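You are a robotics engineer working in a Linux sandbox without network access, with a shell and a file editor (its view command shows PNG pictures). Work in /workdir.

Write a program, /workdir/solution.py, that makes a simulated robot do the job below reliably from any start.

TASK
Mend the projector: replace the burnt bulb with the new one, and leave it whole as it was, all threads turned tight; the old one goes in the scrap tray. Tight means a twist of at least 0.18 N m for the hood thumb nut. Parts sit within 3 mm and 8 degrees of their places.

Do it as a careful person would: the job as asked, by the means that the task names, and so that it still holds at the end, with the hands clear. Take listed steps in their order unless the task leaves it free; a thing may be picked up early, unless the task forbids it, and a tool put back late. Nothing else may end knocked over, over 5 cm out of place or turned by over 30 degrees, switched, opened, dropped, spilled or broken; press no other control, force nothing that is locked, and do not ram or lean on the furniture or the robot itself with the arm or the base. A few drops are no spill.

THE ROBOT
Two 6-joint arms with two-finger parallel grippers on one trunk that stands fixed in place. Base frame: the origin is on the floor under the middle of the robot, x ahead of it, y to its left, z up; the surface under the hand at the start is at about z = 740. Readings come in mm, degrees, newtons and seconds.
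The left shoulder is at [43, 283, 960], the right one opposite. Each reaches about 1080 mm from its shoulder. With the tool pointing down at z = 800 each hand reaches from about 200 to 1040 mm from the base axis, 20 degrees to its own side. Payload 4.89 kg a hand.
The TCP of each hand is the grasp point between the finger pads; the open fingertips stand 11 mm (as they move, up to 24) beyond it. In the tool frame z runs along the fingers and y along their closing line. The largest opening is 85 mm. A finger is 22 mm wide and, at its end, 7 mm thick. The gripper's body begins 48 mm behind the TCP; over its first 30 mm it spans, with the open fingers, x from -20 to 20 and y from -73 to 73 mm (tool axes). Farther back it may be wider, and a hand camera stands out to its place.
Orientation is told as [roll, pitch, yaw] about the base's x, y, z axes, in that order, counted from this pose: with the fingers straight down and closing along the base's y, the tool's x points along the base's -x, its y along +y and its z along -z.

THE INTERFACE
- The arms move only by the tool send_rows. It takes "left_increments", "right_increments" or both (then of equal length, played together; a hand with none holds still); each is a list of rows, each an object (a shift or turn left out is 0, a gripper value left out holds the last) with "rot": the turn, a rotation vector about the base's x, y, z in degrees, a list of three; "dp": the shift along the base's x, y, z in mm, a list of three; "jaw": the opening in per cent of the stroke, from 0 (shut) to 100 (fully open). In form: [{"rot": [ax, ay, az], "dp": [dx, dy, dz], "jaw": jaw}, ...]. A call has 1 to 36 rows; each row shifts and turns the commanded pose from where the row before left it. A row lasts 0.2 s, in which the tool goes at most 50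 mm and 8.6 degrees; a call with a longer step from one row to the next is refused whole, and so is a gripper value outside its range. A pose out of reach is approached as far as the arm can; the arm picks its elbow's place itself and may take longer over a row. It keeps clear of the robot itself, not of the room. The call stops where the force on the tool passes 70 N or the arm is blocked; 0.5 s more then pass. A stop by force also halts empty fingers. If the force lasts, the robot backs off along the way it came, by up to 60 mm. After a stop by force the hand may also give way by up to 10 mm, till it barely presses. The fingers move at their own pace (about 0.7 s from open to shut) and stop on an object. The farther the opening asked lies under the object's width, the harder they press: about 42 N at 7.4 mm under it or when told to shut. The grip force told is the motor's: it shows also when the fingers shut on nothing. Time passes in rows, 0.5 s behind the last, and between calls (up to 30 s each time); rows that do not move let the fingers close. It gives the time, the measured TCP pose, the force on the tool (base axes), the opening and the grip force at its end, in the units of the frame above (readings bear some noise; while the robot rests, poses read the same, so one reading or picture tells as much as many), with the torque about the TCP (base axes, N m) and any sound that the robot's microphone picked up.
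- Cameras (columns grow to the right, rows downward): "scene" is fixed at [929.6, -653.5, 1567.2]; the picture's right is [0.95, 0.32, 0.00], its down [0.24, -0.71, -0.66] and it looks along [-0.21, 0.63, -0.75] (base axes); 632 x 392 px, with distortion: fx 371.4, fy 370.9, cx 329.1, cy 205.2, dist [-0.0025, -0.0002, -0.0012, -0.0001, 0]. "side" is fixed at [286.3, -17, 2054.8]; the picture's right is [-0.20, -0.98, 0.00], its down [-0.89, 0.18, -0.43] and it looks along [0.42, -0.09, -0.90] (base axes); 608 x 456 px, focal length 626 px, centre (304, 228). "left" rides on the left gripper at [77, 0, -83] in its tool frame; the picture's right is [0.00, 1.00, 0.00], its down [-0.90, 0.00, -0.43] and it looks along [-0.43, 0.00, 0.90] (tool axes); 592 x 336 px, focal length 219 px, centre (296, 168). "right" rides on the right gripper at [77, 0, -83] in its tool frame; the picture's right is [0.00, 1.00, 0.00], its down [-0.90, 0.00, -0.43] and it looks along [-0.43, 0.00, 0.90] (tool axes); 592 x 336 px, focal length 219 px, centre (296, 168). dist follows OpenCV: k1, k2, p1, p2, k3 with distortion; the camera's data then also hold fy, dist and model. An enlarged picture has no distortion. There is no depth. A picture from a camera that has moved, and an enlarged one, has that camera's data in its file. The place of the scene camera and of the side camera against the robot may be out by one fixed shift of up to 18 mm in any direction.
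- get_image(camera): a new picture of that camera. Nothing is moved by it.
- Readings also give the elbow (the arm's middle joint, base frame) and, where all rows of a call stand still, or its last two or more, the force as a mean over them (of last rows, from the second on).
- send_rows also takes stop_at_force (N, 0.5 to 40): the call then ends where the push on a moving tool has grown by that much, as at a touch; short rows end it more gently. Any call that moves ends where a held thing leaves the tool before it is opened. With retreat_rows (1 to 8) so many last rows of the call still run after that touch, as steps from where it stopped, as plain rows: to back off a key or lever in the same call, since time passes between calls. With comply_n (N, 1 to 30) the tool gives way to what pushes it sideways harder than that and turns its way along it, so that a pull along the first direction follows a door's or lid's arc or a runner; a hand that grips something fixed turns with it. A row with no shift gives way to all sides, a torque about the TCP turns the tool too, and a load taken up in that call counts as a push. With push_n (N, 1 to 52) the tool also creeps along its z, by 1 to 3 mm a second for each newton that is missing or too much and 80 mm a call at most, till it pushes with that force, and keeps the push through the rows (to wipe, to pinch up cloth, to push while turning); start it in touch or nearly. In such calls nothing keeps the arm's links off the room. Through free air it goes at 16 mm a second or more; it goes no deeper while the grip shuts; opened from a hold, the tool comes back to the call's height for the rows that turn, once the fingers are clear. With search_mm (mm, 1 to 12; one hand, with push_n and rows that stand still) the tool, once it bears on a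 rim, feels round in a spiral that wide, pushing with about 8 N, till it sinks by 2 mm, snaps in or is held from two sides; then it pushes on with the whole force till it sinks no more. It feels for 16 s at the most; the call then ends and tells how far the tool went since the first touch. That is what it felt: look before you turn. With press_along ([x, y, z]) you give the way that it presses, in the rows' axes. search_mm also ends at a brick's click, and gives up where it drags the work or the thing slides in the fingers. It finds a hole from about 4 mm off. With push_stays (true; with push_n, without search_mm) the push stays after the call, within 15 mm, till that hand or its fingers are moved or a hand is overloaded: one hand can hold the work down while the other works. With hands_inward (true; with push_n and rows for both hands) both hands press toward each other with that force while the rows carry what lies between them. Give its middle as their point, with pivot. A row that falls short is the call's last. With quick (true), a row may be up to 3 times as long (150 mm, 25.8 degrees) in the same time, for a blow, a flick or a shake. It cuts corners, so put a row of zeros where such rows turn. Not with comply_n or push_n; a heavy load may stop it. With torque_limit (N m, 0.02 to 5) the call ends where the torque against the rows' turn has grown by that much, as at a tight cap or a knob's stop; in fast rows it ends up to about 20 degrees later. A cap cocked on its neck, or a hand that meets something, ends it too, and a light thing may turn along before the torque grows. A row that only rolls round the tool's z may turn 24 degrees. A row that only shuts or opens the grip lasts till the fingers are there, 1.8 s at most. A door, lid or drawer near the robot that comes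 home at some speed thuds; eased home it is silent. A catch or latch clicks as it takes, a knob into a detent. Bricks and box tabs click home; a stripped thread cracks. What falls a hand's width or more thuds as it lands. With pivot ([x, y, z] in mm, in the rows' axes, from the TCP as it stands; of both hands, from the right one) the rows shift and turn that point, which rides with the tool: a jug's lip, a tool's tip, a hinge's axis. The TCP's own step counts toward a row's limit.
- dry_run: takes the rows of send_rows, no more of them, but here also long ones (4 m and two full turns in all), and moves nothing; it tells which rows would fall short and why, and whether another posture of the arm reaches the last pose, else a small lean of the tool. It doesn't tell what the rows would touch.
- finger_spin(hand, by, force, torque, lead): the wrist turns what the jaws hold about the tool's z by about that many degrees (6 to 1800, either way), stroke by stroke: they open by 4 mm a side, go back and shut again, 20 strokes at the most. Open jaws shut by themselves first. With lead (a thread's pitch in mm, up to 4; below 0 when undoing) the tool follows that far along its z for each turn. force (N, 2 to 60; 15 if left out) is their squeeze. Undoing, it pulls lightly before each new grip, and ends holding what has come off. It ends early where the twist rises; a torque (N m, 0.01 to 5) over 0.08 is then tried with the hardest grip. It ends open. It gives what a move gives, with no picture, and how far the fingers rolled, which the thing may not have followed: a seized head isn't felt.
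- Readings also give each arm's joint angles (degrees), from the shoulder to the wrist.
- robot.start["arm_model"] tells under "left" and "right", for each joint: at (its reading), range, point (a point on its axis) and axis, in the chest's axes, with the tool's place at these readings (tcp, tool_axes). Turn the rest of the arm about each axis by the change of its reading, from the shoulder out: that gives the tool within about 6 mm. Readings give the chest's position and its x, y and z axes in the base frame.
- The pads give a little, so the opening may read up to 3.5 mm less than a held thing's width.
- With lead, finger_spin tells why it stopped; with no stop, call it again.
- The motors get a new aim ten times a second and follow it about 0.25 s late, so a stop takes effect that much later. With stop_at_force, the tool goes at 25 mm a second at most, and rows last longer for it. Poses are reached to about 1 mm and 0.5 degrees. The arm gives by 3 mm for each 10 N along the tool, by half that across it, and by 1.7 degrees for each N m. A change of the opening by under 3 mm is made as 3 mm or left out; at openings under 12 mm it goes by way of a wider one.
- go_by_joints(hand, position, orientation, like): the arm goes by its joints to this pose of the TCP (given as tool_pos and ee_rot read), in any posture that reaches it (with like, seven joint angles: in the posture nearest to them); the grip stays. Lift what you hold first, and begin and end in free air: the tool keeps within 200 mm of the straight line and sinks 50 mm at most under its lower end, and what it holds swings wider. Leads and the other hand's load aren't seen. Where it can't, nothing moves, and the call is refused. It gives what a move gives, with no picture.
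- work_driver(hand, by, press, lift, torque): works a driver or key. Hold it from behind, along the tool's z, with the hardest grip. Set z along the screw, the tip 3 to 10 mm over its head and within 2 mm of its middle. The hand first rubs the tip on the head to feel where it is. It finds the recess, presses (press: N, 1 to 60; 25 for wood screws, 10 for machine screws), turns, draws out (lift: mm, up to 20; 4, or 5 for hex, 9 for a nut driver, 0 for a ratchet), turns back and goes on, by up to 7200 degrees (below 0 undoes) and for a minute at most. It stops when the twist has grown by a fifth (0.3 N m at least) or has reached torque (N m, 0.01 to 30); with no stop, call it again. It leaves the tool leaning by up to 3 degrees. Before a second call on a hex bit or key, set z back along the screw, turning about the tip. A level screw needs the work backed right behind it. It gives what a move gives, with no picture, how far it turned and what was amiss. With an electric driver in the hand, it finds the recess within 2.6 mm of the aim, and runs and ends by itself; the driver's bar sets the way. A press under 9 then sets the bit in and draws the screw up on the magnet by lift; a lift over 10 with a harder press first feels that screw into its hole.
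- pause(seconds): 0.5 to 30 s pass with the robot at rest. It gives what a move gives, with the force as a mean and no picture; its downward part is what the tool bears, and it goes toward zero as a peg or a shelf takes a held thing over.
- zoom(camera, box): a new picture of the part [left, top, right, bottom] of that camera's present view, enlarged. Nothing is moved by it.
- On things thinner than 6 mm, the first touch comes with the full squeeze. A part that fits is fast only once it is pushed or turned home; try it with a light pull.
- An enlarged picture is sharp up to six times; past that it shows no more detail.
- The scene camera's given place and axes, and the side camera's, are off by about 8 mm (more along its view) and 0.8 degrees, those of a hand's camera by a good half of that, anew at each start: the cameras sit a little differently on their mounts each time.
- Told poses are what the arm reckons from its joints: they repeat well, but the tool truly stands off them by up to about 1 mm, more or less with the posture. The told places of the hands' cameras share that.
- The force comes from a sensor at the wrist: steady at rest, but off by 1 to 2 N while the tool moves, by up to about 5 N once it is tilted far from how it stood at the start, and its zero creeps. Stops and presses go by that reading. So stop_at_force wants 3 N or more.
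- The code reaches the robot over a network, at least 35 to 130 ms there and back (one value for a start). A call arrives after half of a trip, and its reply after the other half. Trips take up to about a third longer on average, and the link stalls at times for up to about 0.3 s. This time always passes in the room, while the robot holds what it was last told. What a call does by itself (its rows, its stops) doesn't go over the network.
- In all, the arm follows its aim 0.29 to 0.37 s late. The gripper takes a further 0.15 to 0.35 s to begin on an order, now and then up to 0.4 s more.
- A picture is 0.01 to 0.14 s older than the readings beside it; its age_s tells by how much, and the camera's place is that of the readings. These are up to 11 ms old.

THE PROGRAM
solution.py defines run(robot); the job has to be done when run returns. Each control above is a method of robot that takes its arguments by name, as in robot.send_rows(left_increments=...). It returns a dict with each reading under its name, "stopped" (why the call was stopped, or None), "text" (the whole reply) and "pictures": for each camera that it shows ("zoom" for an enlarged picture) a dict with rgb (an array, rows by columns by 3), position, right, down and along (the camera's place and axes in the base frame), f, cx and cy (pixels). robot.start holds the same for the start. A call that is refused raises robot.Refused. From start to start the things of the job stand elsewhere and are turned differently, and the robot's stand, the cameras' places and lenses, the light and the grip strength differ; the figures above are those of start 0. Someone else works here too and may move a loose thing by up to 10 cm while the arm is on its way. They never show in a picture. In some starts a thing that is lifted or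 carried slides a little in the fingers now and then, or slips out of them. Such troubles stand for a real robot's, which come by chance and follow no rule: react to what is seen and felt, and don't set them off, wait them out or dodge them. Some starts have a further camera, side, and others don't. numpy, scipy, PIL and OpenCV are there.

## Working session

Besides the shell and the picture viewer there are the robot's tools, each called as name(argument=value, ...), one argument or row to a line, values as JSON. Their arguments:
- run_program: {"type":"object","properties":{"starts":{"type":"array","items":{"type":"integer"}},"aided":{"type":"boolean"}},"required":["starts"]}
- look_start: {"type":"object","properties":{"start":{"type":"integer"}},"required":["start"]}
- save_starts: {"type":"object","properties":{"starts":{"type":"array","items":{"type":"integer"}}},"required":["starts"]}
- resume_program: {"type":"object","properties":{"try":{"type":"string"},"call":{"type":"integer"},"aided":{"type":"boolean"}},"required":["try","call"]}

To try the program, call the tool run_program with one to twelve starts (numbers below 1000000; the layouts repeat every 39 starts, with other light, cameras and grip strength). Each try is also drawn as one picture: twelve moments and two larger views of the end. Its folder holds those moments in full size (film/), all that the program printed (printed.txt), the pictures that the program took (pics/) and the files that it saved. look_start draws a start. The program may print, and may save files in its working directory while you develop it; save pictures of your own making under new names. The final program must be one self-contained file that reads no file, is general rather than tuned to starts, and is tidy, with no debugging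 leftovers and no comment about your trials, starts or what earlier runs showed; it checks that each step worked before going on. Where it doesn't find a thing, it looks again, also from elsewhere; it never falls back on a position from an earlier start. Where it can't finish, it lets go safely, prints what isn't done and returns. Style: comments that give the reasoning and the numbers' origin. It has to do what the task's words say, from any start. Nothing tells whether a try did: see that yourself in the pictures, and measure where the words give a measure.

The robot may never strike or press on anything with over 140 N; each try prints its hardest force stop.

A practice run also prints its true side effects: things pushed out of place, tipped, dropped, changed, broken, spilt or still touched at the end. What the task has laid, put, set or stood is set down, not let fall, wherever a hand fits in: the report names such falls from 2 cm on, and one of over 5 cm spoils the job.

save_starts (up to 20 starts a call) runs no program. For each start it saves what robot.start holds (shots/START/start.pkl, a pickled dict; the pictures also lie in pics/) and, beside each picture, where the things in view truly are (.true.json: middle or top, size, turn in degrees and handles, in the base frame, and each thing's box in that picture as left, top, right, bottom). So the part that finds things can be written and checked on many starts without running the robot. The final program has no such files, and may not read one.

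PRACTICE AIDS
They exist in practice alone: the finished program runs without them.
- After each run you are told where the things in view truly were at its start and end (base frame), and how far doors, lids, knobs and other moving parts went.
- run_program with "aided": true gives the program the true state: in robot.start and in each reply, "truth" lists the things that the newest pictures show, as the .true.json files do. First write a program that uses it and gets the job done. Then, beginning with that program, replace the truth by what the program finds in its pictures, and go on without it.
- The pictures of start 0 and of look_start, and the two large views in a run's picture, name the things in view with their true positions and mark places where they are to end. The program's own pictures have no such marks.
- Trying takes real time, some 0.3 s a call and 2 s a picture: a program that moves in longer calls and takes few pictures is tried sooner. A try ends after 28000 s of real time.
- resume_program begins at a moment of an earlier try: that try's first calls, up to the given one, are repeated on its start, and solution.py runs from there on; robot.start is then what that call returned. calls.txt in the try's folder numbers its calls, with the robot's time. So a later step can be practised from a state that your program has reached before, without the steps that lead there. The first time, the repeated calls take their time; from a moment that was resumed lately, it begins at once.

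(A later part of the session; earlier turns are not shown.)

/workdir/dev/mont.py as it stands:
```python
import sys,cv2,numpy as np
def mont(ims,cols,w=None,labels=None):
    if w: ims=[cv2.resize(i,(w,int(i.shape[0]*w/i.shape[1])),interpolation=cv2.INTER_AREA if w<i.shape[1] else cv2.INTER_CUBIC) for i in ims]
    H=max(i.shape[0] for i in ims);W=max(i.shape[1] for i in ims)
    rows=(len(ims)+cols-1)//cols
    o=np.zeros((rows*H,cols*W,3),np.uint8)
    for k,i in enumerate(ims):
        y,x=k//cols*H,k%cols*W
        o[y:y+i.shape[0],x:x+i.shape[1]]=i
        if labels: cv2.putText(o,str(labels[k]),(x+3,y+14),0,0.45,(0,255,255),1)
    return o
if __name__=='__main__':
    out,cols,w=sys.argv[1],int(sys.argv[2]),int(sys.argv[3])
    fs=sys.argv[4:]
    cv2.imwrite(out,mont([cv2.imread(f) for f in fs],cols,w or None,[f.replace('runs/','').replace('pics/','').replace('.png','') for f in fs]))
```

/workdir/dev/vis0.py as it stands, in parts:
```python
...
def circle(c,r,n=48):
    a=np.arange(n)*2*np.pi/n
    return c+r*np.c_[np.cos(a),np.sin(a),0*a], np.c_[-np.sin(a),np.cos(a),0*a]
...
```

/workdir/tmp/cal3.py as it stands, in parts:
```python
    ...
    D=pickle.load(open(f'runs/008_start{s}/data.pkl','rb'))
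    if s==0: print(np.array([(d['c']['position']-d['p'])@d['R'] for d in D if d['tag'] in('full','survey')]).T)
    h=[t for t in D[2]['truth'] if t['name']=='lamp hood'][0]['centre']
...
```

View /workdir/tmp/a.png

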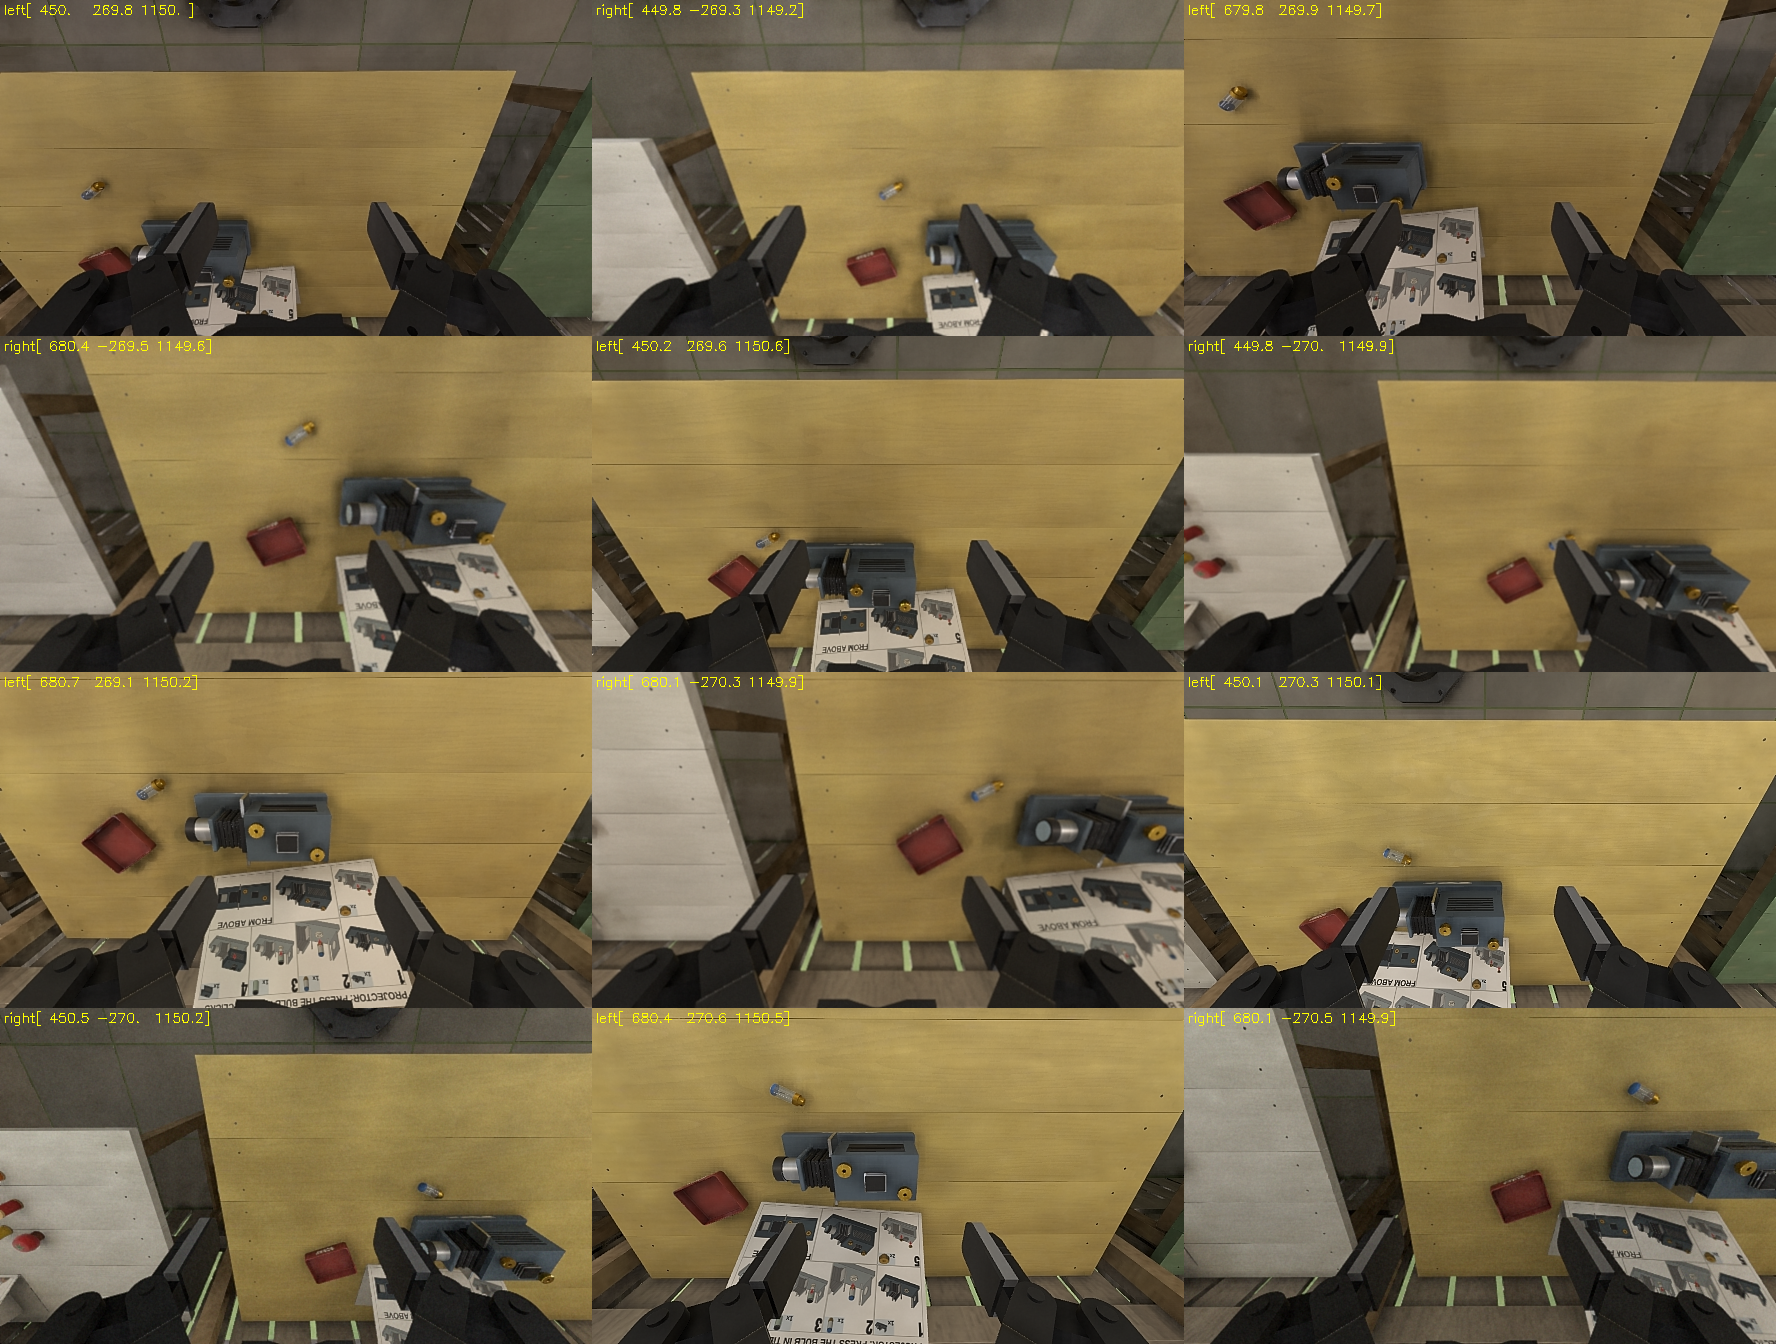

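```bash
cd /workdir && python3 - <<'E'
import json,glob,pickle,numpy as np
for s in range(20):
    T={}
    for f in glob.glob(f'shots/{s}/pics/*.true.json'):
        j=json.load(open(f)); 
        for t in (j if isinstance(j,list) else j.get('things',j)):
            if 'centre' in t: T[t['name']]=t
    st=pickle.load(open(f'shots/{s}/start.pkl','rb'))
    h=T['lamp hood']['centre']
    g=lambda n:[int(v) for v in T[n]['centre'][:2]] if n in T else None
    print(s,g('lamp hood'),h[2],'dL',round(np.hypot(h[0]-60,h[1]-420)),'bulb',g('new bulb'),'tray',g('scrap tray'),'leaf',g('leaflet'),np.round(st['left_tool_pos']),np.round(st['right_tool_pos']))
print(st['arm_model']['left'])
E
```

```text
0 [830, 52] 830.0 dL 853 bulb [671, -256] tray None leaf None [ 512.  228. 1117.] [ 653. -389. 1110.]
1 [880, 202] 830.0 dL 848 bulb [752, 101] tray None leaf None [ 604.  358. 1094.] [ 549. -111. 1138.]
2 [830, 152] 830.0 dL 815 bulb [670, 15] tray [858, -272] leaf None [ 647.  372. 1089.] [ 594. -186. 1067.]
3 [830, 252] 830.0 dL 788 bulb [784, -122] tray None leaf None [ 650.  434. 1105.] [ 553.  -91. 1075.]
4 [880, 202] 830.0 dL 848 bulb [710, -35] tray None leaf None [ 632.  326. 1093.] [ 547. -123. 1086.]
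5 [830, 102] 830.0 dL 833 bulb [693, 38] tray None leaf None [ 617.  287. 1052.] [ 531. -178. 1121.]
6 [780, 252] 830.0 dL 739 bulb [712, -53] tray None leaf None [ 542.  359. 1145.] [ 536. -159. 1148.]
7 [730, 202] 830.0 dL 705 bulb [534, -56] tray [728, -233] leaf [965, 205] [ 641.  400. 1048.] [ 548. -119. 1116.]
8 [780, 202] 830.0 dL 752 bulb [673, -143] tray None leaf None [ 591.  388. 1098.] [ 552.  -99. 1072.]
9 [880, 152] 830.0 dL 863 bulb [910, -94] tray None leaf None [ 654.  319. 1056.] [ 532. -179. 1081.]
10 [730, 52] 830.0 dL 764 bulb [624, -194] tray None leaf None [ 541.  147. 1059.] [ 511. -228. 1048.]
11 [780, 52] 830.0 dL 809 bulb [895, -237] tray [772, -370] leaf None [ 542.  247. 1047.] [ 587. -253. 1080.]
12 [730, 152] 830.0 dL 722 bulb [584, 148] tray None leaf None [ 506.  242. 1124.] [ 551. -102. 1131.]
13 [780, 102] 830.0 dL 787 bulb [891, -164] tray [681, -226] leaf None [ 510.  233. 1114.] [ 532. -178. 1071.]
14 [730, 102] 830.0 dL 742 bulb [570, 82] tray None leaf None [ 601.  269. 1111.] [ 536. -164. 1118.]
15 [830, 202] 830.0 dL 800 bulb [736, -68] tray None leaf None [ 598.  362. 1041.] [ 549. -110. 1098.]
16 [780, 252] 830.0 dL 739 bulb [643, 69] tray None leaf None [ 547.  421. 1136.] [ 556.  -68. 1043.]
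17 [880, 102] 830.0 dL 880 bulb [757, -63] tray [868, -330] leaf None [ 582.  223. 1061.] [ 605. -306. 1080.]
18 [780, 152] 830.0 dL 768 bulb [639, 20] tray None leaf None [ 553.  298. 1122.] [ 544. -133. 1095.]
19 [830, 202] 830.0 dL 800 bulb [694, 65] tray [823, -166] leaf None [ 525.  308. 1039.] [ 548. -114. 1083.]
{'at': [-2.69, -2.6, 0.01, 107.98, 105.4, 90.0, -2.68], 'range': [[-170.0, 170.0], [-95.0, 112.0], [0.0, 0.0], [2.0, 164.0], [-66.0, 273.0], [-170.0, 170.0], [-175.0, 175.0]], 'point': [[60.0, 420.0, 0.0], [66.5, 282.2, 0.0], [66.5, 282.2, 0.0], [41.1, 412.1, 424.6], [418.6, 429.9, 320.6], [424.6, 303.0, 320.6], [524.5, 307.7, 220.6]], 'axis': [[0.0, 0.0, -1.0], [-0.047, 0.9989, 0.0], [0.0, 0.0, 0.0], [-0.047, 0.9989, 0.0], [0.047, -0.9989, 0.0], [0.9989, 0.047, 0.0004], [-0.0004, 0.0, 1.0]], 'slides': [False, False, False, False, False, False, False], 'tcp': [524.6, 307.7, 78.6], 'tool_axes': [[-1.0, -0.0002, -0.0004], [-0.0002, 1.0, 0.0], [0.0004, 0.0, -1.0]]}
```

```bash
cd /workdir && cat > dev/src/10_geometry.py <<'E'
import itertools

import cv2
import numpy as np
from scipy.spatial.transform import Rotation

# ------------------------------------------------------------------------------
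# Geometry.  Poses are 4 x 4 matrices (or stacks of them), in mm and degrees.
# ------------------------------------------------------------------------------

X, Y, Z = np.eye(3)
inv, norm = np.linalg.inv, np.linalg.norm


def shift(offset):
    offset = np.asarray(offset, float)
    pose = np.tile(np.eye(4), offset.shape[:-1] + (1, 1))
    pose[..., :3, 3] = offset
    return pose


def turn(axis, degrees=1.0):
    vector = np.asarray(degrees, float)[..., None] * axis
    pose = shift(0 * vector)
    matrix = Rotation.from_rotvec(vector.reshape(-1, 3), degrees=True).as_matrix()
    pose[..., :3, :3] = matrix.reshape(vector.shape + (3,))
    return pose


def put(pose, points):
    """Rows of points given in the frame `pose`, told in the frame that it stands in."""
    return points @ np.swapaxes(pose[..., :3, :3], -1, -2) + pose[..., None, :3, 3]


def place(pose):
    return pose[..., :3, 3]


def axis_of(pose):
    return pose[..., :3, 2]


def about(point, rotation):
    return shift(point) @ rotation @ shift(-np.asarray(point))


def rotation_between(start, end):
    return Rotation.from_matrix(end[:3, :3] @ start[:3, :3].T).as_rotvec(degrees=True)


def bearing(vector):
    return np.degrees(np.arctan2(vector[..., 1], vector[..., 0]))


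def wrap(degrees):
    return (degrees + 180) % 360 - 180


def angle_between(a, b):
    return np.degrees(np.arctan2(norm(np.cross(a, b), axis=-1), (a * b).sum(-1)))


def swing(a, b):
    """The shortest turn that brings direction a to direction b."""
    across = np.cross(a, b)
    return turn(across / (norm(across, axis=-1, keepdims=True) + 1e-12), angle_between(a, b))


def around(reach, step):
    """Values `step` apart that cover -reach to reach, with 0 among them."""
    count = np.ceil(reach / step)
    return step * np.arange(-count, count + 1)


def grid(*axes):
    return np.stack(np.meshgrid(*axes, indexing="ij"), -1).reshape(-1, len(axes)).astype(float)


class Shape:
    """Model of a rigid thing, for seeing it and for keeping clear of it.

    It has solids (boxes and upright cylinders), points on its sharp edges,
    points on the profile of its round walls, and spots of known colour.
    """

    def __init__(self, step):
        self.step = step  # spacing of the first grid of a search for it, mm
        self.solids = []
        self.edges = np.zeros((0, 6))  # point, tangent
        self.walls = np.zeros((0, 3))  # radius, z, slope of the outward normal
        self.spots = np.zeros((0, 4))  # point, index of the colour

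    def solid(self, low, high, rounded=False):
        low, high = np.array(low, float), np.array(high, float)
        self.solids.append(((low + high) / 2, abs(high - low) / 2, rounded))

    def line(self, *corners):
        for a, b in zip(np.array(corners[:-1], float), np.array(corners[1:], float)):
            count = max(3, round(norm(b - a) / (0.6 * self.step)))
            share = (np.arange(count)[:, None] + 0.5) / count
            tangents = np.tile((b - a) / norm(b - a), (count, 1))
            self.edges = np.vstack([self.edges, np.c_[a + share * (b - a), tangents]])

    def rectangle(self, x0, x1, y0, y1, z):
        self.line((x0, y0, z), (x1, y0, z), (x1, y1, z), (x0, y1, z), (x0, y0, z))

    def ring(self, radius, z, at=(0, 0)):
        count = max(12, round(2 * np.pi * radius / (0.6 * self.step)))
        axes = turn(Z, np.arange(count) * 360 / count)[:, :3]
        points = np.r_[at, z] + radius * axes[..., 0]
        self.edges = np.vstack([self.edges, np.c_[points, axes[..., 1]]])

    def cylinder(self, radius, low, high, colour=None):
        self.solid((-radius, -radius, low), (radius, radius, high), rounded=True)
        heights = np.arange(low + 1, high - 0.5, 0.6 * self.step)
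        self.walls = np.vstack([self.walls, grid([radius], heights, [0])])
        if colour:
            self.paint_ring(colour, radius, (low + high) / 2)

    def dome(self, radius, low, high):
        """A top that is rounded off with the radius high - low."""
        slope, size = np.radians(np.arange(3, 88, 5)), high - low
        profile = np.c_[radius - size * (1 - np.cos(slope)), low + size * np.sin(slope), np.tan(slope)]
        self.walls = np.vstack([self.walls, profile])
        inner = radius - 0.3 * size
        self.solid((-inner, -inner, low), (inner, inner, high - 0.3 * size), rounded=True)

    def paint(self, colour, points):
        index = np.full(len(points), list(COLOURS).index(colour))
        self.spots = np.vstack([self.spots, np.c_[points, index]])

    def paint_ring(self, colour, radius, z):
        self.paint(colour, z * Z + radius * turn(Z, np.arange(10) * 36)[:, :3, 0])

    def outline(self, eye):
        """Points and tangents of the edges and of the walls' contours as seen from eye."""
        radius, z, slope = np.tile(self.walls, (2, 1)).T
        # A wall's contour lies where its normal is square to the line of sight.
        cos = (radius - slope * (eye[..., 2] - z)) / (norm(eye[..., :2], axis=-1) + 1e-6)
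        angle = np.radians(bearing(eye)) + np.repeat([1, -1], len(self.walls)) * np.arccos(cos.clip(-1, 1))
        c, s = np.cos(angle), np.sin(angle)
        contour = np.stack([radius * c, radius * s, z + 0 * c], -1)
        tangents = np.cross(np.stack([c, s, slope + 0 * c], -1), eye - contour)
        tangents /= norm(tangents, axis=-1, keepdims=True) + 1e-9
        edges = np.broadcast_to(self.edges, eye.shape[:-2] + self.edges.shape)
        points = np.concatenate([edges[..., :3], contour], -2)
        real = np.concatenate([np.ones(edges.shape[:-1], bool), abs(cos) < 1], -1)
        return points, np.concatenate([edges[..., 3:], tangents], -2), real & ~self.hides(points, eye)

    def hides(self, points, eye, grown=-0.1):
        """Which points have a solid between them and the eye; shrunk, so that its own skin shows."""
        sight = eye - points + 1e-9
        hidden = np.zeros(sight.shape[:-1], bool)
        for middle, half, rounded in self.solids:
            start, half = points - middle, half + grown
            a, b = (-half - start) / sight, (half - start) / sight
            near, far = np.minimum(a, b), np.maximum(a, b)
            enter = np.maximum(np.maximum(near[..., 0], near[..., 1]), near[..., 2].clip(min=0))
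            leave = np.minimum(np.minimum(far[..., 0], far[..., 1]), far[..., 2].clip(max=1))
            hit = enter < leave
            if rounded:
                start, way = start[..., :2], sight[..., :2]
                nearest = np.clip(-(start * way).sum(-1) / (way * way).sum(-1), enter, leave)
                hit &= norm(start + nearest[..., None] * way, axis=-1) < half[0]
            hidden |= hit
        return hidden

    def distance(self, points):
        """How far each point is from the nearest solid (0 inside one)."""
        least = np.full(points.shape[:-1], np.inf)
        for middle, half, rounded in self.solids:
            out = abs(points - middle)
            if rounded:
                out[..., 0], out[..., 1] = norm(out[..., :2], axis=-1), 0
            least = np.minimum(least, norm((out - half).clip(min=0), axis=-1))
        return least

    def skin(self, step):
        """Points all over the solids, at most about `step` apart."""
        points = []
        for middle, half, rounded in self.solids:
            cube = grid(*[np.linspace(-1, 1, 2 * int(np.ceil(h / step)) + 1) for h in half])
            cube = cube[abs(cube).max(1) == 1]
            if rounded:
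                cube[:, :2] /= norm(cube[:, :2], axis=1, keepdims=True).clip(min=1)
            points.append(middle + half * cube)
        return np.vstack(points)

E
cat > dev/src/30_vision.py <<'E'

# ------------------------------------------------------------------------------
# Seeing.  A shape is first sought on a grid of poses, by its colours and edges,
# and then fitted to the picture's edges to a fraction of a pixel.
# ------------------------------------------------------------------------------

WAYS, LEVELS = 8, 5  # directions of edges told apart; halvings of the picture
FAINT = 0.008  # least step of sqrt(brightness) per pixel that is an edge: twice the wood's grain


class View:
    """A picture of a hand camera, with the poses of that hand and of the camera."""

    def __init__(self, picture, hand, mount, gap, white):
        self.hand, self.gap, self.camera = hand, gap, hand @ mount
        self.focal = picture["f"]
        self.centre = np.array([picture["cx"], picture["cy"]]) - 0.5  # told from the pixel's corner
        self.rgb = cv2.GaussianBlur(picture["rgb"].astype("f4"), (0, 0), 1.0) + 2
        self.tones = np.sqrt(self.rgb / 255)  # edges between dark faces count, too
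        self.colours = colour_maps(self.rgb / white)
        self.edge_maps = None
        covered = np.zeros(self.rgb.shape[:2], np.uint8)
        for corners in gripper_blocks(gap):
            pixels = self.project(put(hand, corners))[0].clip(-9000, 9000)
            cv2.fillConvexPoly(covered, cv2.convexHull(pixels.astype(np.int32)), 1)
        self.covered = cv2.dilate(covered, np.ones((7, 7))) > 0

    def project(self, points):
        local = (points - place(self.camera)) @ self.camera[:3, :3]
        depth = local[..., 2].clip(min=1)
        return self.centre + self.focal * local[..., :2] / depth[..., None], depth

    def pixels(self, points):
        """Row and column of each point, and whether it shows past the gripper."""
        u, v = np.moveaxis(np.rint(self.project(points)[0]).astype(int), -1, 0)
        row, column = v.clip(2, self.rgb.shape[0] - 3), u.clip(2, self.rgb.shape[1] - 3)
        between_pads = abs((points - place(self.hand)) @ self.hand[:3, 1]) < self.gap / 2 - 0.5
        return row, column, (row == v) & (column == u) & (between_pads | ~self.covered[row, column])

    def normals(self, points, tangents):
        at, depth = self.project(points)
        along = self.project(points + 0.1 * tangents)[0] - at
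        return at, along[..., ::-1] * [-1, 1] / (norm(along, axis=-1, keepdims=True) + 1e-9), depth

    def edges(self):
        """For each level, direction and pixel: how surely such an edge runs within 1.5 x 2^level pixels."""
        if self.edge_maps is None:
            self.edge_maps = np.zeros((LEVELS, WAYS) + self.covered.shape, np.uint8)
            for level in range(LEVELS):
                small = cv2.resize(self.tones, None, fx=0.5 ** level, fy=0.5 ** level, interpolation=cv2.INTER_AREA)
                gx, gy = cv2.Sobel(small, -1, 1, 0) / 8, cv2.Sobel(small, -1, 0, 1) / 8
                xx, xy, yy = (gx * gx).sum(2), (gx * gy).sum(2), (gy * gy).sum(2) + 1e-12
                for way in range(WAYS):
                    c, s = float(np.cos(way * np.pi / WAYS)), float(np.sin(way * np.pi / WAYS))
                    share = (c * c * xx + 2 * c * s * xy + s * s * yy) / (xx + yy)
                    sure = 255 * np.square(np.square(share)) * (xx + yy) / (xx + yy + 2 * FAINT ** 2)
                    sure = cv2.dilate(sure.astype(np.uint8), np.ones((3, 3)))
                    self.edge_maps[level, way] = cv2.resize(sure, self.covered.shape[::-1])
        return self.edge_maps

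    def snap(self, at, normals, reach):
        """Distance in pixels along each normal to the best edge nearby; nan where there is none."""
        steps = around(reach + 2, 1.0)
        profile = 0
        for aside in (-1.5, 0, 1.5):
            where = (at + aside * normals[:, ::-1] * [1, -1])[:, None] + steps[:, None] * normals[:, None]
            profile += cv2.remap(self.tones, where.astype("f4"), None, cv2.INTER_LINEAR,
                                 borderMode=cv2.BORDER_REPLICATE) / 3
        slope = norm(profile[:, 2:] - profile[:, :-2], axis=2) / 2
        before, here, after, steps = slope[:, :-2], slope[:, 1:-1], slope[:, 2:], steps[2:-2]
        peaks = (here > before) & (here >= after) & (here > FAINT)
        best = (peaks * np.sqrt(here) * np.exp(-(steps / reach) ** 2)).argmax(1)
        tops = steps + 0.5 * (before - after) / np.minimum(before - 2 * here + after, -1e-9)
        return np.where(peaks.any(1), tops[np.arange(len(at)), best], np.nan)


class Sight:
    """One shape in one view; `others` are the (shape, pose) of things that may hide it."""

    def __init__(self, view, shape, others=()):
        self.view, self.shape, self.others = view, shape, others
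        self.eye = place(view.camera)[None]

    def showing(self, points):
        row, column, shown = self.view.pixels(points)
        for shape, pose in self.others:
            shown &= ~shape.hides(put(inv(pose), points), put(inv(pose), self.eye), grown=-0.9)
        return row, column, shown

    def outline(self, poses):
        points, tangents, facing = self.shape.outline(put(inv(poses), self.eye))
        return put(poses, points), put(poses, tangents) - place(poses)[..., None, :], facing

    @staticmethod
    def mean(values, shown, facing):
        """Mean over what shows; it is marked down where that is under half of the thing."""
        shown = shown & facing
        return (values * shown).sum(-1) / np.maximum(shown.sum(-1), 0.5 * facing.sum(-1) + 1e-9)

    def colour_score(self, poses):
        spots, colour = self.shape.spots[:, :3], self.shape.spots[:, 3].astype(int)
        row, column, shown = self.showing(put(poses, spots))
        facing = ~self.shape.hides(spots, put(inv(poses), self.eye))
        return self.mean(self.view.colours[colour, row, column], shown, facing)

    def edge_score(self, poses, step):
        points, tangents, facing = self.outline(poses)
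        row, column, shown = self.showing(points)
        _, normals, depth = self.view.normals(points, tangents)
        way = np.rint(bearing(normals) * WAYS / 180).astype(int) % WAYS
        level = np.rint(np.log2(step * self.view.focal / depth / 2.5)).clip(0, LEVELS - 1).astype(int)
        return self.mean(self.view.edges()[level, way, row, column] / 255, shown, facing)

    def matches(self, pose, reach):
        """Outline points that show (own frame), the edges found for them, their normals, the share found."""
        points, tangents, facing = self.outline(pose)
        shown = facing & self.showing(points)[2]
        at, normals, depth = self.view.normals(points, tangents)
        scale = self.view.focal / np.median(depth)
        off = self.view.snap(at, normals, np.clip(reach * scale, 2, 40))
        good = shown & np.isfinite(off)
        share = self.mean(abs(off) < max(1.0, 0.4 * scale), shown, facing)  # models are true to 0.4 mm
        return put(inv(pose), points[good]), (at + off[:, None] * normals)[good], normals[good], share


def search(sights, poses_of, axes, keep=3):
    """The best few distinct poses among poses_of(values), for values on the grid of axes, refined."""
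    def scores(values, rate):
        return np.concatenate([np.mean([rate(sight, poses_of(part)) for sight in sights], 0)
                               for part in np.array_split(values, len(values) // 500 + 1)])

    def both(sight, poses):
        return sight.edge_score(poses, step) + 0.7 * sight.colour_score(poses)

    values, step = grid(*axes), sights[0].shape.step
    spacing = np.array([axis[1] - axis[0] if len(axis) > 1 else 0 for axis in axes], float)
    apart = 2.1 * spacing + 1e-6
    if len(values) > 1500:  # colours are the cheaper test
        values = values[np.argsort(-scores(values, Sight.colour_score))[:1500]]
    for count in (4 * keep, 2 * keep, keep, keep):
        values, best = values[np.argsort(-scores(values, both))], []
        while len(values) and len(best) < count:
            best.append(values[0])
            values = values[(abs(values - values[0]) > apart).any(1)]
        step, spacing = step / 2, spacing / 2
        values = (np.array(best)[:, None] + grid(*[around(s, s) if s else [0] for s in spacing])).reshape(-1, len(axes))
    return poses_of(np.array(best))


def fit(sights, pose, pivot, leeway):
    """Fits a pose to the edges; gives it with the shares of its edges and colours that were found.

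    The pose may shift along and turn about the axes of `pivot` by about `leeway` (six values).
    """
    start, leeway, change = inv(pivot) @ pose, np.array(leeway, float), np.zeros(6)

    def moved(by):
        return pivot @ shift(by[..., :3]) @ turn(by[..., 3:]) @ start

    for reach in sights[0].shape.step * np.array([0.25, 0.12, 0.05, 0.03]):
        matches = [sight.matches(moved(change), reach) for sight in sights]
        for _ in range(3):
            trials = moved(change + 1e-3 * np.vstack([np.zeros(6), np.eye(6)]))
            misses = np.hstack([((sight.view.project(put(trials, own))[0] - found) * normals).sum(-1)
                                for sight, (own, found, normals, _) in zip(sights, matches)])
            slopes = (misses[1:] - misses[0]) / 1e-3
            weighted = slopes / (1 + (misses[0] / 0.7) ** 2)  # an edge a pixel off is likely another one
            change -= np.linalg.solve(weighted @ slopes.T + np.diag(leeway ** -2),
                                      weighted @ misses[0] + change * leeway ** -2)
    pose = moved(change)
    return (pose, np.mean([sight.matches(pose, 0.4)[3] for sight in sights]),
            np.mean([sight.colour_score(pose) for sight in sights]))


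def true_mount(views, told):
    """The camera's true pose on the hand, from views of its own fingers; None if they weren't made out."""
    sights = [Sight(view, finger_shape(view.gap)) for view in views]
    best = None
    # The mounts are out by some 5 mm, and by more along the view.
    for pose in search(sights, lambda by: told @ shift(by) @ inv(told), (around(9, 1.5), around(9, 1.5), around(20, 2.5))):
        pose, edges, _ = fit(sights, pose, told, (5, 5, 8, 0.4, 0.4, 0.4))
        if edges > (best[0] if best else 0.6):
            best = edges, inv(pose) @ told
    return best and best[1]

E
cat > dev/src/20_shapes.py <<'E'
def ramp(value, none, full):
    return np.clip((value - none) / (full - none), 0, 1)
COLOURS={'any':lambda light,warm,red:1+0*light,'grey':lambda light,warm,red:ramp(abs(warm),.6,.35)*ramp(light,150,120)}
def colour_maps(rgb):
    r,g,b=np.moveaxis(np.log(rgb),-1,0)
    return np.array([f(rgb.mean(2),r-b,r-g) for f in COLOURS.values()])
def fingertip(gap):
    return np.sqrt(57.15 ** 2 - (gap / 2 - 5.5) ** 2) - 32.85
def finger_shape(gap):
    shape, tip = Shape(2.0), fingertip(gap)
    for side in (1, -1):
        def at(x, out, back):
            return x, side * (gap / 2 + out), tip - back
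        shape.line(at(11, 1.6, 9), at(11, 1.6, 36.4))
        shape.line(at(11, 6.62, 9), at(11, 6.62, 36.4))
        shape.line(at(-11, 0.07, 9), at(-11, 0.07, 30))
        for _ in range(2):
            shape.line(at(11, 2, 37.43), at(11, 6.6, 37.43))
            shape.line(at(9.5, 1, 1.19), at(9.5, 6, 1.19))
        shape.paint("grey", [at(x, out, back) for x,out in ((11,1),(11,6),(-9,0)) for back in (5, 15, 25, 35)])
    return shape
def gripper_blocks(gap):
    h,t=gap/2,fingertip(gap)
    B=[grid([-11,11],[h,h+7],[t-38,t]),grid([-8,8],[h+7,h+14],[t-45,t-5]),
       np.vstack([grid([-15,15],[h,h+22],[t-36,t-55]),grid([-20,20],[8,h+33],[-55])])]
    return [b*[1,s,1] for b in B for s in (1,-1)]
E
cat > dev/lib.py <<'E'
import glob,pickle,sys,time
sys.path.insert(0,'/workdir/dev')
from mont import mont
for _f in sorted(glob.glob('/workdir/dev/src/[0-8]*.py')): exec(compile(open(_f).read(),_f,'exec'))
np.set_printoptions(precision=2,suppress=True,linewidth=170)
def hand_of(d):
    T=np.eye(4);T[:3,:3]=d['R'];T[:3,3]=d['p'];return T
def told_of(d):
    c=d['c'];T=np.eye(4);T[:3,:3]=Rotation.from_matrix(np.c_[c['right'],c['down'],c['along']]).as_matrix();T[:3,3]=c['position']
    return inv(hand_of(d))@T
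def draw(s,pose,im=None,col=(0,255,0),spots=True,k=1):
    v=s.view
    if im is None: im=cv2.resize(np.ascontiguousarray((v.rgb[...,::-1]-2).clip(0,255).astype('u1')),None,fx=k,fy=k,interpolation=cv2.INTER_CUBIC)
    P,T,f=s.outline(pose); f=f&s.showing(P)[2]
    for u in v.project(P[f])[0]: cv2.circle(im,tuple(int(a) for a in np.round(((u+.5)*k-.5)*8)),7,col,-1,cv2.LINE_AA,3)
    if spots and len(s.shape.spots):
        S=s.shape.spots[:,:3]; r,c,sh=s.showing(put(pose,S)); sh&=~s.shape.hides(S,put(inv(pose),s.eye))
        val=v.colours[s.shape.spots[:,3].astype(int),r,c]
        for a,b,w in zip(r[sh],c[sh],val[sh]): cv2.drawMarker(im,(int(b*k),int(a*k)),(255,255,0) if w>.5 else (0,0,255),0,4)
    return im
def dpose(a,b):
    d=inv(a)@b; return np.r_[place(d),rotation_between(np.eye(4),d)]
E
cat > tmp/t1.py <<'E'
exec(open('dev/lib.py').read())
M={};ims=[]
for f in sorted(glob.glob('runs/00[89]_*/data.pkl')):
    D=pickle.load(open(f,'rb'))
    for cam in('left','right'):
        F=[d for d in D if d['tag']=='finger' and d['cam']==cam]
        told=told_of(F[0]); t=time.time()
        V=[View(d['c'],np.eye(4),told,d['gap'],np.ones(3)) for d in F]
        m=true_mount(V,told)
        if m is None: print(f,cam,'none'); continue
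        M[f,cam]=m
        S=[Sight(v,finger_shape(v.gap)) for v in V]; pose=told@inv(m)
        print(f[5:17],cam,[d['gap'] for d in F],place(told),dpose(told,m),np.array([s.matches(pose,.4)[3] for s in S]),round(time.time()-t,1))
pickle.dump(M,open('tmp/mounts.pkl','wb'))
E
python3 tmp/t1.py
```

```text
runs/008_start0/data.pkl left none
runs/008_start0/data.pkl right none
runs/008_start1/data.pkl left none
008_start1/d right [85.1, 85.1, 45.1, 10.2] [ 76.2  -0.9 -82.5] [-2.69  5.27  0.1   0.13  0.32  0.65] [0.6  0.5  0.79 0.79] 0.4
runs/008_start10/data.pkl left none
runs/008_start10/data.pkl right none
runs/008_start16/data.pkl left none
runs/008_start16/data.pkl right none
runs/008_start6/data.pkl left none
runs/008_start6/data.pkl right none
runs/008_start8/data.pkl left none
runs/008_start8/data.pkl right none
runs/009_start12/data.pkl left none
runs/009_start12/data.pkl right none
runs/009_start15/data.pkl left none
runs/009_start15/data.pkl right none
runs/009_start18/data.pkl left none
runs/009_start18/data.pkl right none
runs/009_start2/data.pkl left none
runs/009_start2/data.pkl right none
runs/009_start3/data.pkl left none
runs/009_start3/data.pkl right none
runs/009_start6/data.pkl left none
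runs/009_start6/data.pkl right none
runs/009_start7/data.pkl left none
runs/009_start7/data.pkl right none
runs/009_start8/data.pkl left none
runs/009_start8/data.pkl right none
```

```bash
cd /workdir && cat > tmp/t2.py <<'E'
exec(open('dev/lib.py').read())
ims=[]
for f,cam in (('runs/009_start2/data.pkl','left'),('runs/008_start6/data.pkl','right')):
    D=pickle.load(open(f,'rb'))
    F=[d for d in D if d['tag']=='finger' and d['cam']==cam]
    told=told_of(F[0])
    V=[View(d['c'],np.eye(4),told,d['gap'],np.ones(3)) for d in F]
    for v in V: v.covered[:]=False
    S=[Sight(v,finger_shape(v.gap)) for v in V]
    R=[fit(S,p,told,(5,5,8,.4,.4,.4)) for p in search(S, lambda by: told @ shift(by) @ inv(told), (around(9, 1.5), around(9, 1.5), around(20, 2.5)))]
    for r in R: print(dpose(told,inv(r[0])@told),r[1:])
    ims+=[draw(s,R[0][0]) for s in S][:3]
cv2.imwrite('tmp/a.png',mont(ims,3))
E
python3 tmp/t2.py
```

```text
[ 0.38 -0.56  0.65  0.02  0.53 -0.06] (np.float64(0.9749999999940626), np.float64(0.7172008798563204))
[ 0.38 -3.54  6.84  0.    0.52 -0.06] (np.float64(0.6606841216180278), np.float64(0.6754056619067799))
[ 0.39  1.95 -4.43  0.08  0.52 -0.06] (np.float64(0.8093749999949219), np.float64(0.5238868889174766))
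[ 3.67  3.57  1.07  0.63 -0.07 -0.06] (np.float64(0.9781249999939844), np.float64(0.8253721464293445))
[ 3.65  6.8  -5.16  0.8  -0.06 -0.05] (np.float64(0.793749999995), np.float64(0.6936019864215736))
[ 3.82  0.64  7.44  0.7  -0.15 -0.07] (np.float64(0.6992491883076258), np.float64(0.7906592013290736))
```

View /workdir/tmp/a.png

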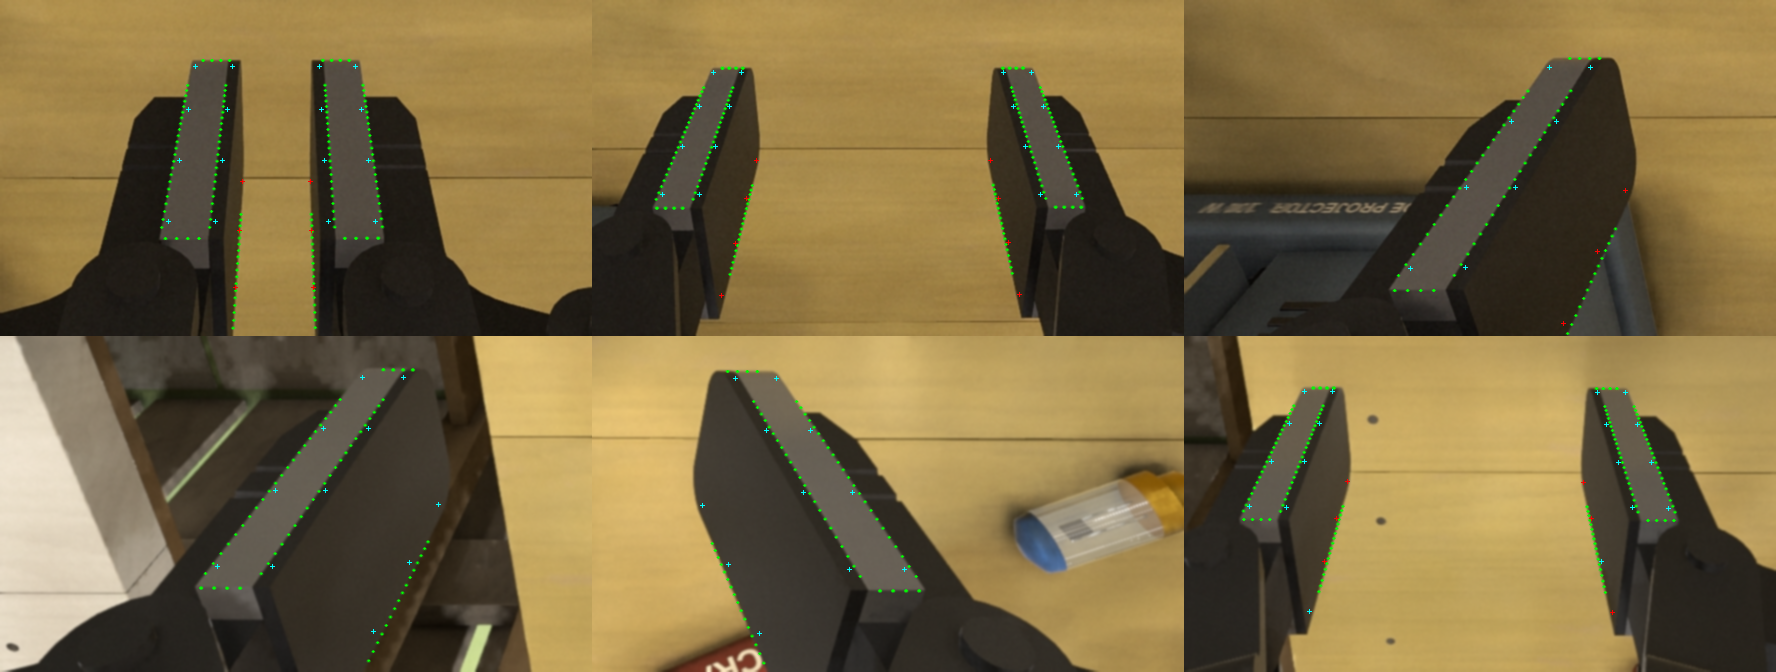

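```bash
cd /workdir && python3 - <<'E'
f='dev/src/30_vision.py';s=open(f).read()
i=s.index('def true_mount')
s=s[:i]+'''def true_mount(views, told):
    """The camera's true pose on the hand, from views of its own fingers; None if they weren't made out."""
    for view in views:
        view.covered[:] = False
    sights = [Sight(view, finger_shape(view.gap)) for view in views]
    # A mount is out by some 5 mm, and by more along the view, which is nearly the tool's z.
    guesses = search(sights, shift, (around(13, 1.5), around(9, 1.5), around(21, 1.5)), keep=8)
    fits = [fit(sights, pose, told, (5, 5, 8, 0.4, 0.4, 0.4)) for pose in guesses]
    pose, edges, _ = max(fits, key=lambda result: result[1])
    return inv(pose) @ told if edges > 0.85 else None

'''
open(f,'w').write(s)
f='dev/src/20_shapes.py';s=open(f).read()
s=s.replace("((11,1),(11,6),(-9,0))","((11,1),(11,5.5),(-4,0))")
open(f,'w').write(s)
E
python3 tmp/t1.py
```

```text
008_start0/d left [85.2, 85.2, 45.1, 10.3] [ 76.5    0.93 -82.4 ] [ 1.19  2.01 -5.47 -0.18 -0.04  0.04] [1. 1. 1. 1.] 0.6
008_start0/d right [85.2, 85.2, 45.1, 10.3] [ 76.3   -0.74 -82.6 ] [ 3.64  1.08 -2.57 -0.1   0.31  0.41] [0.91 1.   1.   1.  ] 0.6
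008_start1/d left [85.1, 85.1, 45.1, 10.2] [ 76.3   1.1 -82.5] [ 1.67 -1.96  0.37  0.32 -0.13  0.22] [0.92 0.92 0.99 0.95] 0.6
008_start1/d right [85.1, 85.1, 45.1, 10.2] [ 76.2  -0.9 -82.5] [-2.43  5.15  0.19  0.07  0.18  0.65] [0.99 1.   0.98 0.99] 0.6
runs/008_start10/data.pkl left none
008_start10/ right [85.0, 85.0, 45.2, 10.5] [ 76.56  -0.86 -82.44] [ 0.8   1.74  4.31 -0.37 -0.07  0.22] [0.95 0.92 1.   1.  ] 0.6
008_start16/ left [85.3, 85.3, 45.2, 10.4] [ 76.74   0.8  -82.57] [-0.09 -2.46 -1.24  0.36  0.47  0.23] [0.91 0.92 1.   1.  ] 0.6
008_start16/ right [85.3, 85.3, 45.2, 10.4] [ 76.54  -0.96 -82.57] [ 0.72 -0.1  -1.96  0.41 -0.03  0.28] [0.92 0.95 1.   1.  ] 0.6
008_start6/d left [85.2, 85.2, 45.3, 10.5] [ 76.54   1.06 -82.67] [-0.07  3.28  0.81  0.33 -0.52 -0.02] [0.99 0.97 0.97 1.  ] 0.6
008_start6/d right [85.2, 85.2, 45.3, 10.5] [ 76.    -0.76 -82.9 ] [ 3.67  3.57  1.07  0.63 -0.07 -0.06] [0.95 0.97 0.99 1.  ] 0.6
008_start8/d left [85.1, 85.1, 45.1, 10.3] [ 76.2   1.1 -82.8] [ 1.56 -2.15 -9.43  0.27 -0.1   0.27] [0.97 0.99 0.99 1.  ] 0.6
008_start8/d right [85.1, 85.1, 45.1, 10.3] [ 76.56  -0.9  -82.73] [-1.54 -2.1   2.57 -0.07 -0.24  0.4 ] [0.9  0.91 1.   1.  ] 0.6
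009_start12/ left [10.1, 45.2, 85.0, 85.0] [ 76.3   1.  -83.1] [-0.73  0.19 -4.3   0.18  0.25 -0.23] [1.   1.   0.99 0.99] 0.6
009_start12/ right [10.1, 45.2, 85.0, 85.0] [ 76.3   -0.76 -82.5 ] [ 2.46 -3.19  3.83  0.98  0.36  0.3 ] [1.   1.   0.74 0.75] 0.6
009_start15/ left [9.6, 45.6, 85.2, 85.2] [ 76.4   1.3 -83. ] [-0.14 -1.36 -2.1  -0.11  0.33 -0.25] [1.   0.99 0.95 0.95] 0.6
009_start15/ right [10.0, 44.8, 84.8, 84.8] [ 76.46  -0.86 -82.64] [-1.85 -3.74 -3.32  0.16  0.03 -0.5 ] [1.   1.   0.91 0.92] 0.6
009_start18/ left [10.1, 45.4, 85.3, 85.3] [ 76.3   1.1 -83. ] [  1.84   0.53 -10.58   0.45   0.4    0.48] [1. 1. 1. 1.] 0.7
009_start18/ right [10.4, 45.4, 85.3, 85.3] [ 76.54  -0.49 -82.47] [ 2.07 -0.87 -4.08 -0.37 -0.03  0.15] [1.   1.   0.97 0.97] 0.7
009_start2/d left [9.9, 45.0, 84.9, 84.9] [ 76.3   1.2 -82.7] [ 0.37 -0.56  0.65  0.02  0.53 -0.06] [1.   1.   0.95 0.95] 0.7
009_start2/d right [9.9, 45.3, 85.2, 85.2] [ 76.6  -0.8 -82.7] [ 1.82  2.16 -4.75  0.   -0.62 -0.21] [1. 1. 1. 1.] 0.7
009_start3/d left [10.0, 45.2, 85.2, 85.2] [ 76.3   0.9 -82.8] [-0.33  2.37  8.52  0.38  0.39 -0.21] [0.92 0.94 0.9  0.92] 0.7
009_start3/d right [10.0, 44.9, 84.8, 84.8] [ 76.44  -0.71 -82.37] [ 5.46 -1.31 -7.03  0.1   0.1   0.19] [1.   0.99 0.95 0.97] 0.7
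009_start6/d left [9.9, 45.0, 84.9, 84.9] [ 75.84   0.86 -82.77] [ 0.14  2.54  0.43  0.31 -0.5  -0.  ] [1.   1.   0.96 0.97] 0.7
009_start6/d right [9.9, 45.3, 85.2, 85.2] [ 76.4   -0.76 -82.8 ] [ 3.68  3.79  1.11  0.53 -0.07 -0.04] [1.   1.   0.99 0.97] 0.7
009_start7/d left [9.6, 45.6, 85.2, 85.2] [ 76.3   0.8 -83. ] [-1.96 -1.11 -7.06  0.45 -0.07 -0.39] [1.   1.   0.97 0.97] 0.7
009_start7/d right [10.4, 45.2, 85.2, 85.2] [ 76.2  -0.7 -82.8] [-2.64 -1.35 -4.65  0.12  0.16  0.02] [1.   1.   0.96 0.96] 0.6
009_start8/d left [9.9, 45.1, 85.1, 85.1] [ 76.1   1.1 -82.8] [ 1.55 -2.37 -9.58  0.22 -0.09  0.29] [1.   0.99 0.96 0.99] 0.6
009_start8/d right [10.3, 45.1, 85.1, 85.1] [ 76.46  -1.   -82.83] [-1.42 -2.31  2.55 -0.12 -0.25  0.42] [1.   0.99 0.81 0.91] 0.6
```

```bash
cd /workdir && cat > tmp/t2.py <<'E'
exec(open('dev/lib.py').read())
M=pickle.load(open('tmp/mounts.pkl','rb'))
for (f,cam),m in M.items():
    if cam=='right': continue
    D=pickle.load(open(f,'rb'))
    F=[d for d in D if d['tag']=='finger' and d['cam']==cam]
    told=told_of(F[0]); o=[]
    for mode in (0,1):
        V=[View(d['c'],np.eye(4),told,d['gap'] if mode==0 else round(d['gap']/5)*5+.1,np.ones(3)) for d in F]
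        for v in V: v.covered[:]=False
        S=[Sight(v,finger_shape(v.gap)) for v in V]
        p,e,_=fit(S,told@inv(m),told,(5,5,8,.4,.4,.4))
        r=np.hstack([((s.view.project(put(p,a))[0]-b)*c).sum(1) for s in S for a,b,c,_ in [s.matches(p,.1)]])
        o+=[dpose(told,inv(p)@told),round(np.median(abs(r)),2)]
    print(f[5:16],*o)
ims=[]
for f,cam in (('runs/008_start10/data.pkl','left'),):
    D=pickle.load(open(f,'rb'))
    F=[d for d in D if d['tag']=='finger' and d['cam']==cam]
    told=told_of(F[0])
    V=[View(d['c'],np.eye(4),told,d['gap'],np.ones(3)) for d in F]
    for v in V: v.covered[:]=False
    S=[Sight(v,finger_shape(v.gap)) for v in V]
    R=sorted([fit(S,p,told,(5,5,8,.4,.4,.4)) for p in search(S, shift, (around(13, 1.5), around(9, 1.5), around(21, 1.5)),8)],key=lambda r:-r[1])
    for r in R[:3]: print(dpose(told,inv(r[0])@told),r[1:])
    ims+=[draw(s,R[0][0]) for s in S]
cv2.imwrite('tmp/a.png',mont(ims,2))
E
python3 tmp/t2.py
```

```text
008_start0/ [ 1.2   2.   -5.47 -0.18 -0.04  0.04] 0.21 [ 1.19  2.06 -5.35 -0.16 -0.04  0.04] 0.28
008_start1/ [ 1.67 -1.94  0.37  0.33 -0.13  0.22] 0.19 [ 1.66 -1.99  0.41  0.3  -0.13  0.22] 0.29
008_start16 [-0.12 -2.45 -1.25  0.37  0.48  0.23] 0.21 [-0.11 -2.34 -1.    0.4   0.47  0.22] 0.22
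008_start6/ [-0.03  3.29  0.81  0.33 -0.54 -0.02] 0.26 [-0.04  3.13  1.12  0.23 -0.53 -0.02] 0.3
008_start8/ [ 1.57 -2.13 -9.43  0.28 -0.1   0.27] 0.19 [ 1.57 -2.2  -9.37  0.24 -0.1   0.27] 0.27
009_start12 [-0.75  0.2  -4.3   0.18  0.25 -0.23] 0.24 [-0.75  0.   -4.28  0.09  0.26 -0.22] 0.25
009_start15 [-0.16 -1.37 -2.1  -0.11  0.33 -0.26] 0.25 [ 0.03 -1.47 -1.78 -0.18  0.25 -0.24] 0.62
009_start18 [  1.82   0.58 -10.61   0.48   0.41   0.49] 0.27 [  1.8    0.61 -10.24   0.47   0.42   0.48] 0.25
009_start2/ [ 0.35 -0.55  0.64  0.03  0.54 -0.06] 0.13 [ 0.37 -0.58  0.35  0.03  0.54 -0.06] 0.23
009_start3/ [-0.35  2.38  8.52  0.39  0.4  -0.21] 0.27 [-0.35  2.42  8.63  0.4   0.4  -0.21] 0.15
009_start6/ [ 0.16  2.55  0.42  0.31 -0.51 -0.  ] 0.24 [ 0.18  2.5   0.14  0.3  -0.52 -0.  ] 0.37
009_start7/ [-1.97 -1.07 -7.08  0.47 -0.07 -0.39] 0.29 [-1.95 -1.21 -6.73  0.38 -0.07 -0.38] 0.53
009_start8/ [ 1.57 -2.35 -9.58  0.22 -0.1   0.3 ] 0.25 [ 1.54 -2.31 -9.62  0.25 -0.09  0.29] 0.15
[-4.39 -2.47 13.21  0.28 -0.08 -0.12] (np.float64(0.8249999999959374), np.float64(0.7078349881214662))
[-4.38  0.23  7.71  0.33 -0.09 -0.13] (np.float64(0.7761769480475339), np.float64(0.6105134815152236))
[-4.36  1.21  5.75  0.36 -0.09 -0.12] (np.float64(0.7132713607552749), np.float64(0.5997871783425501))
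```

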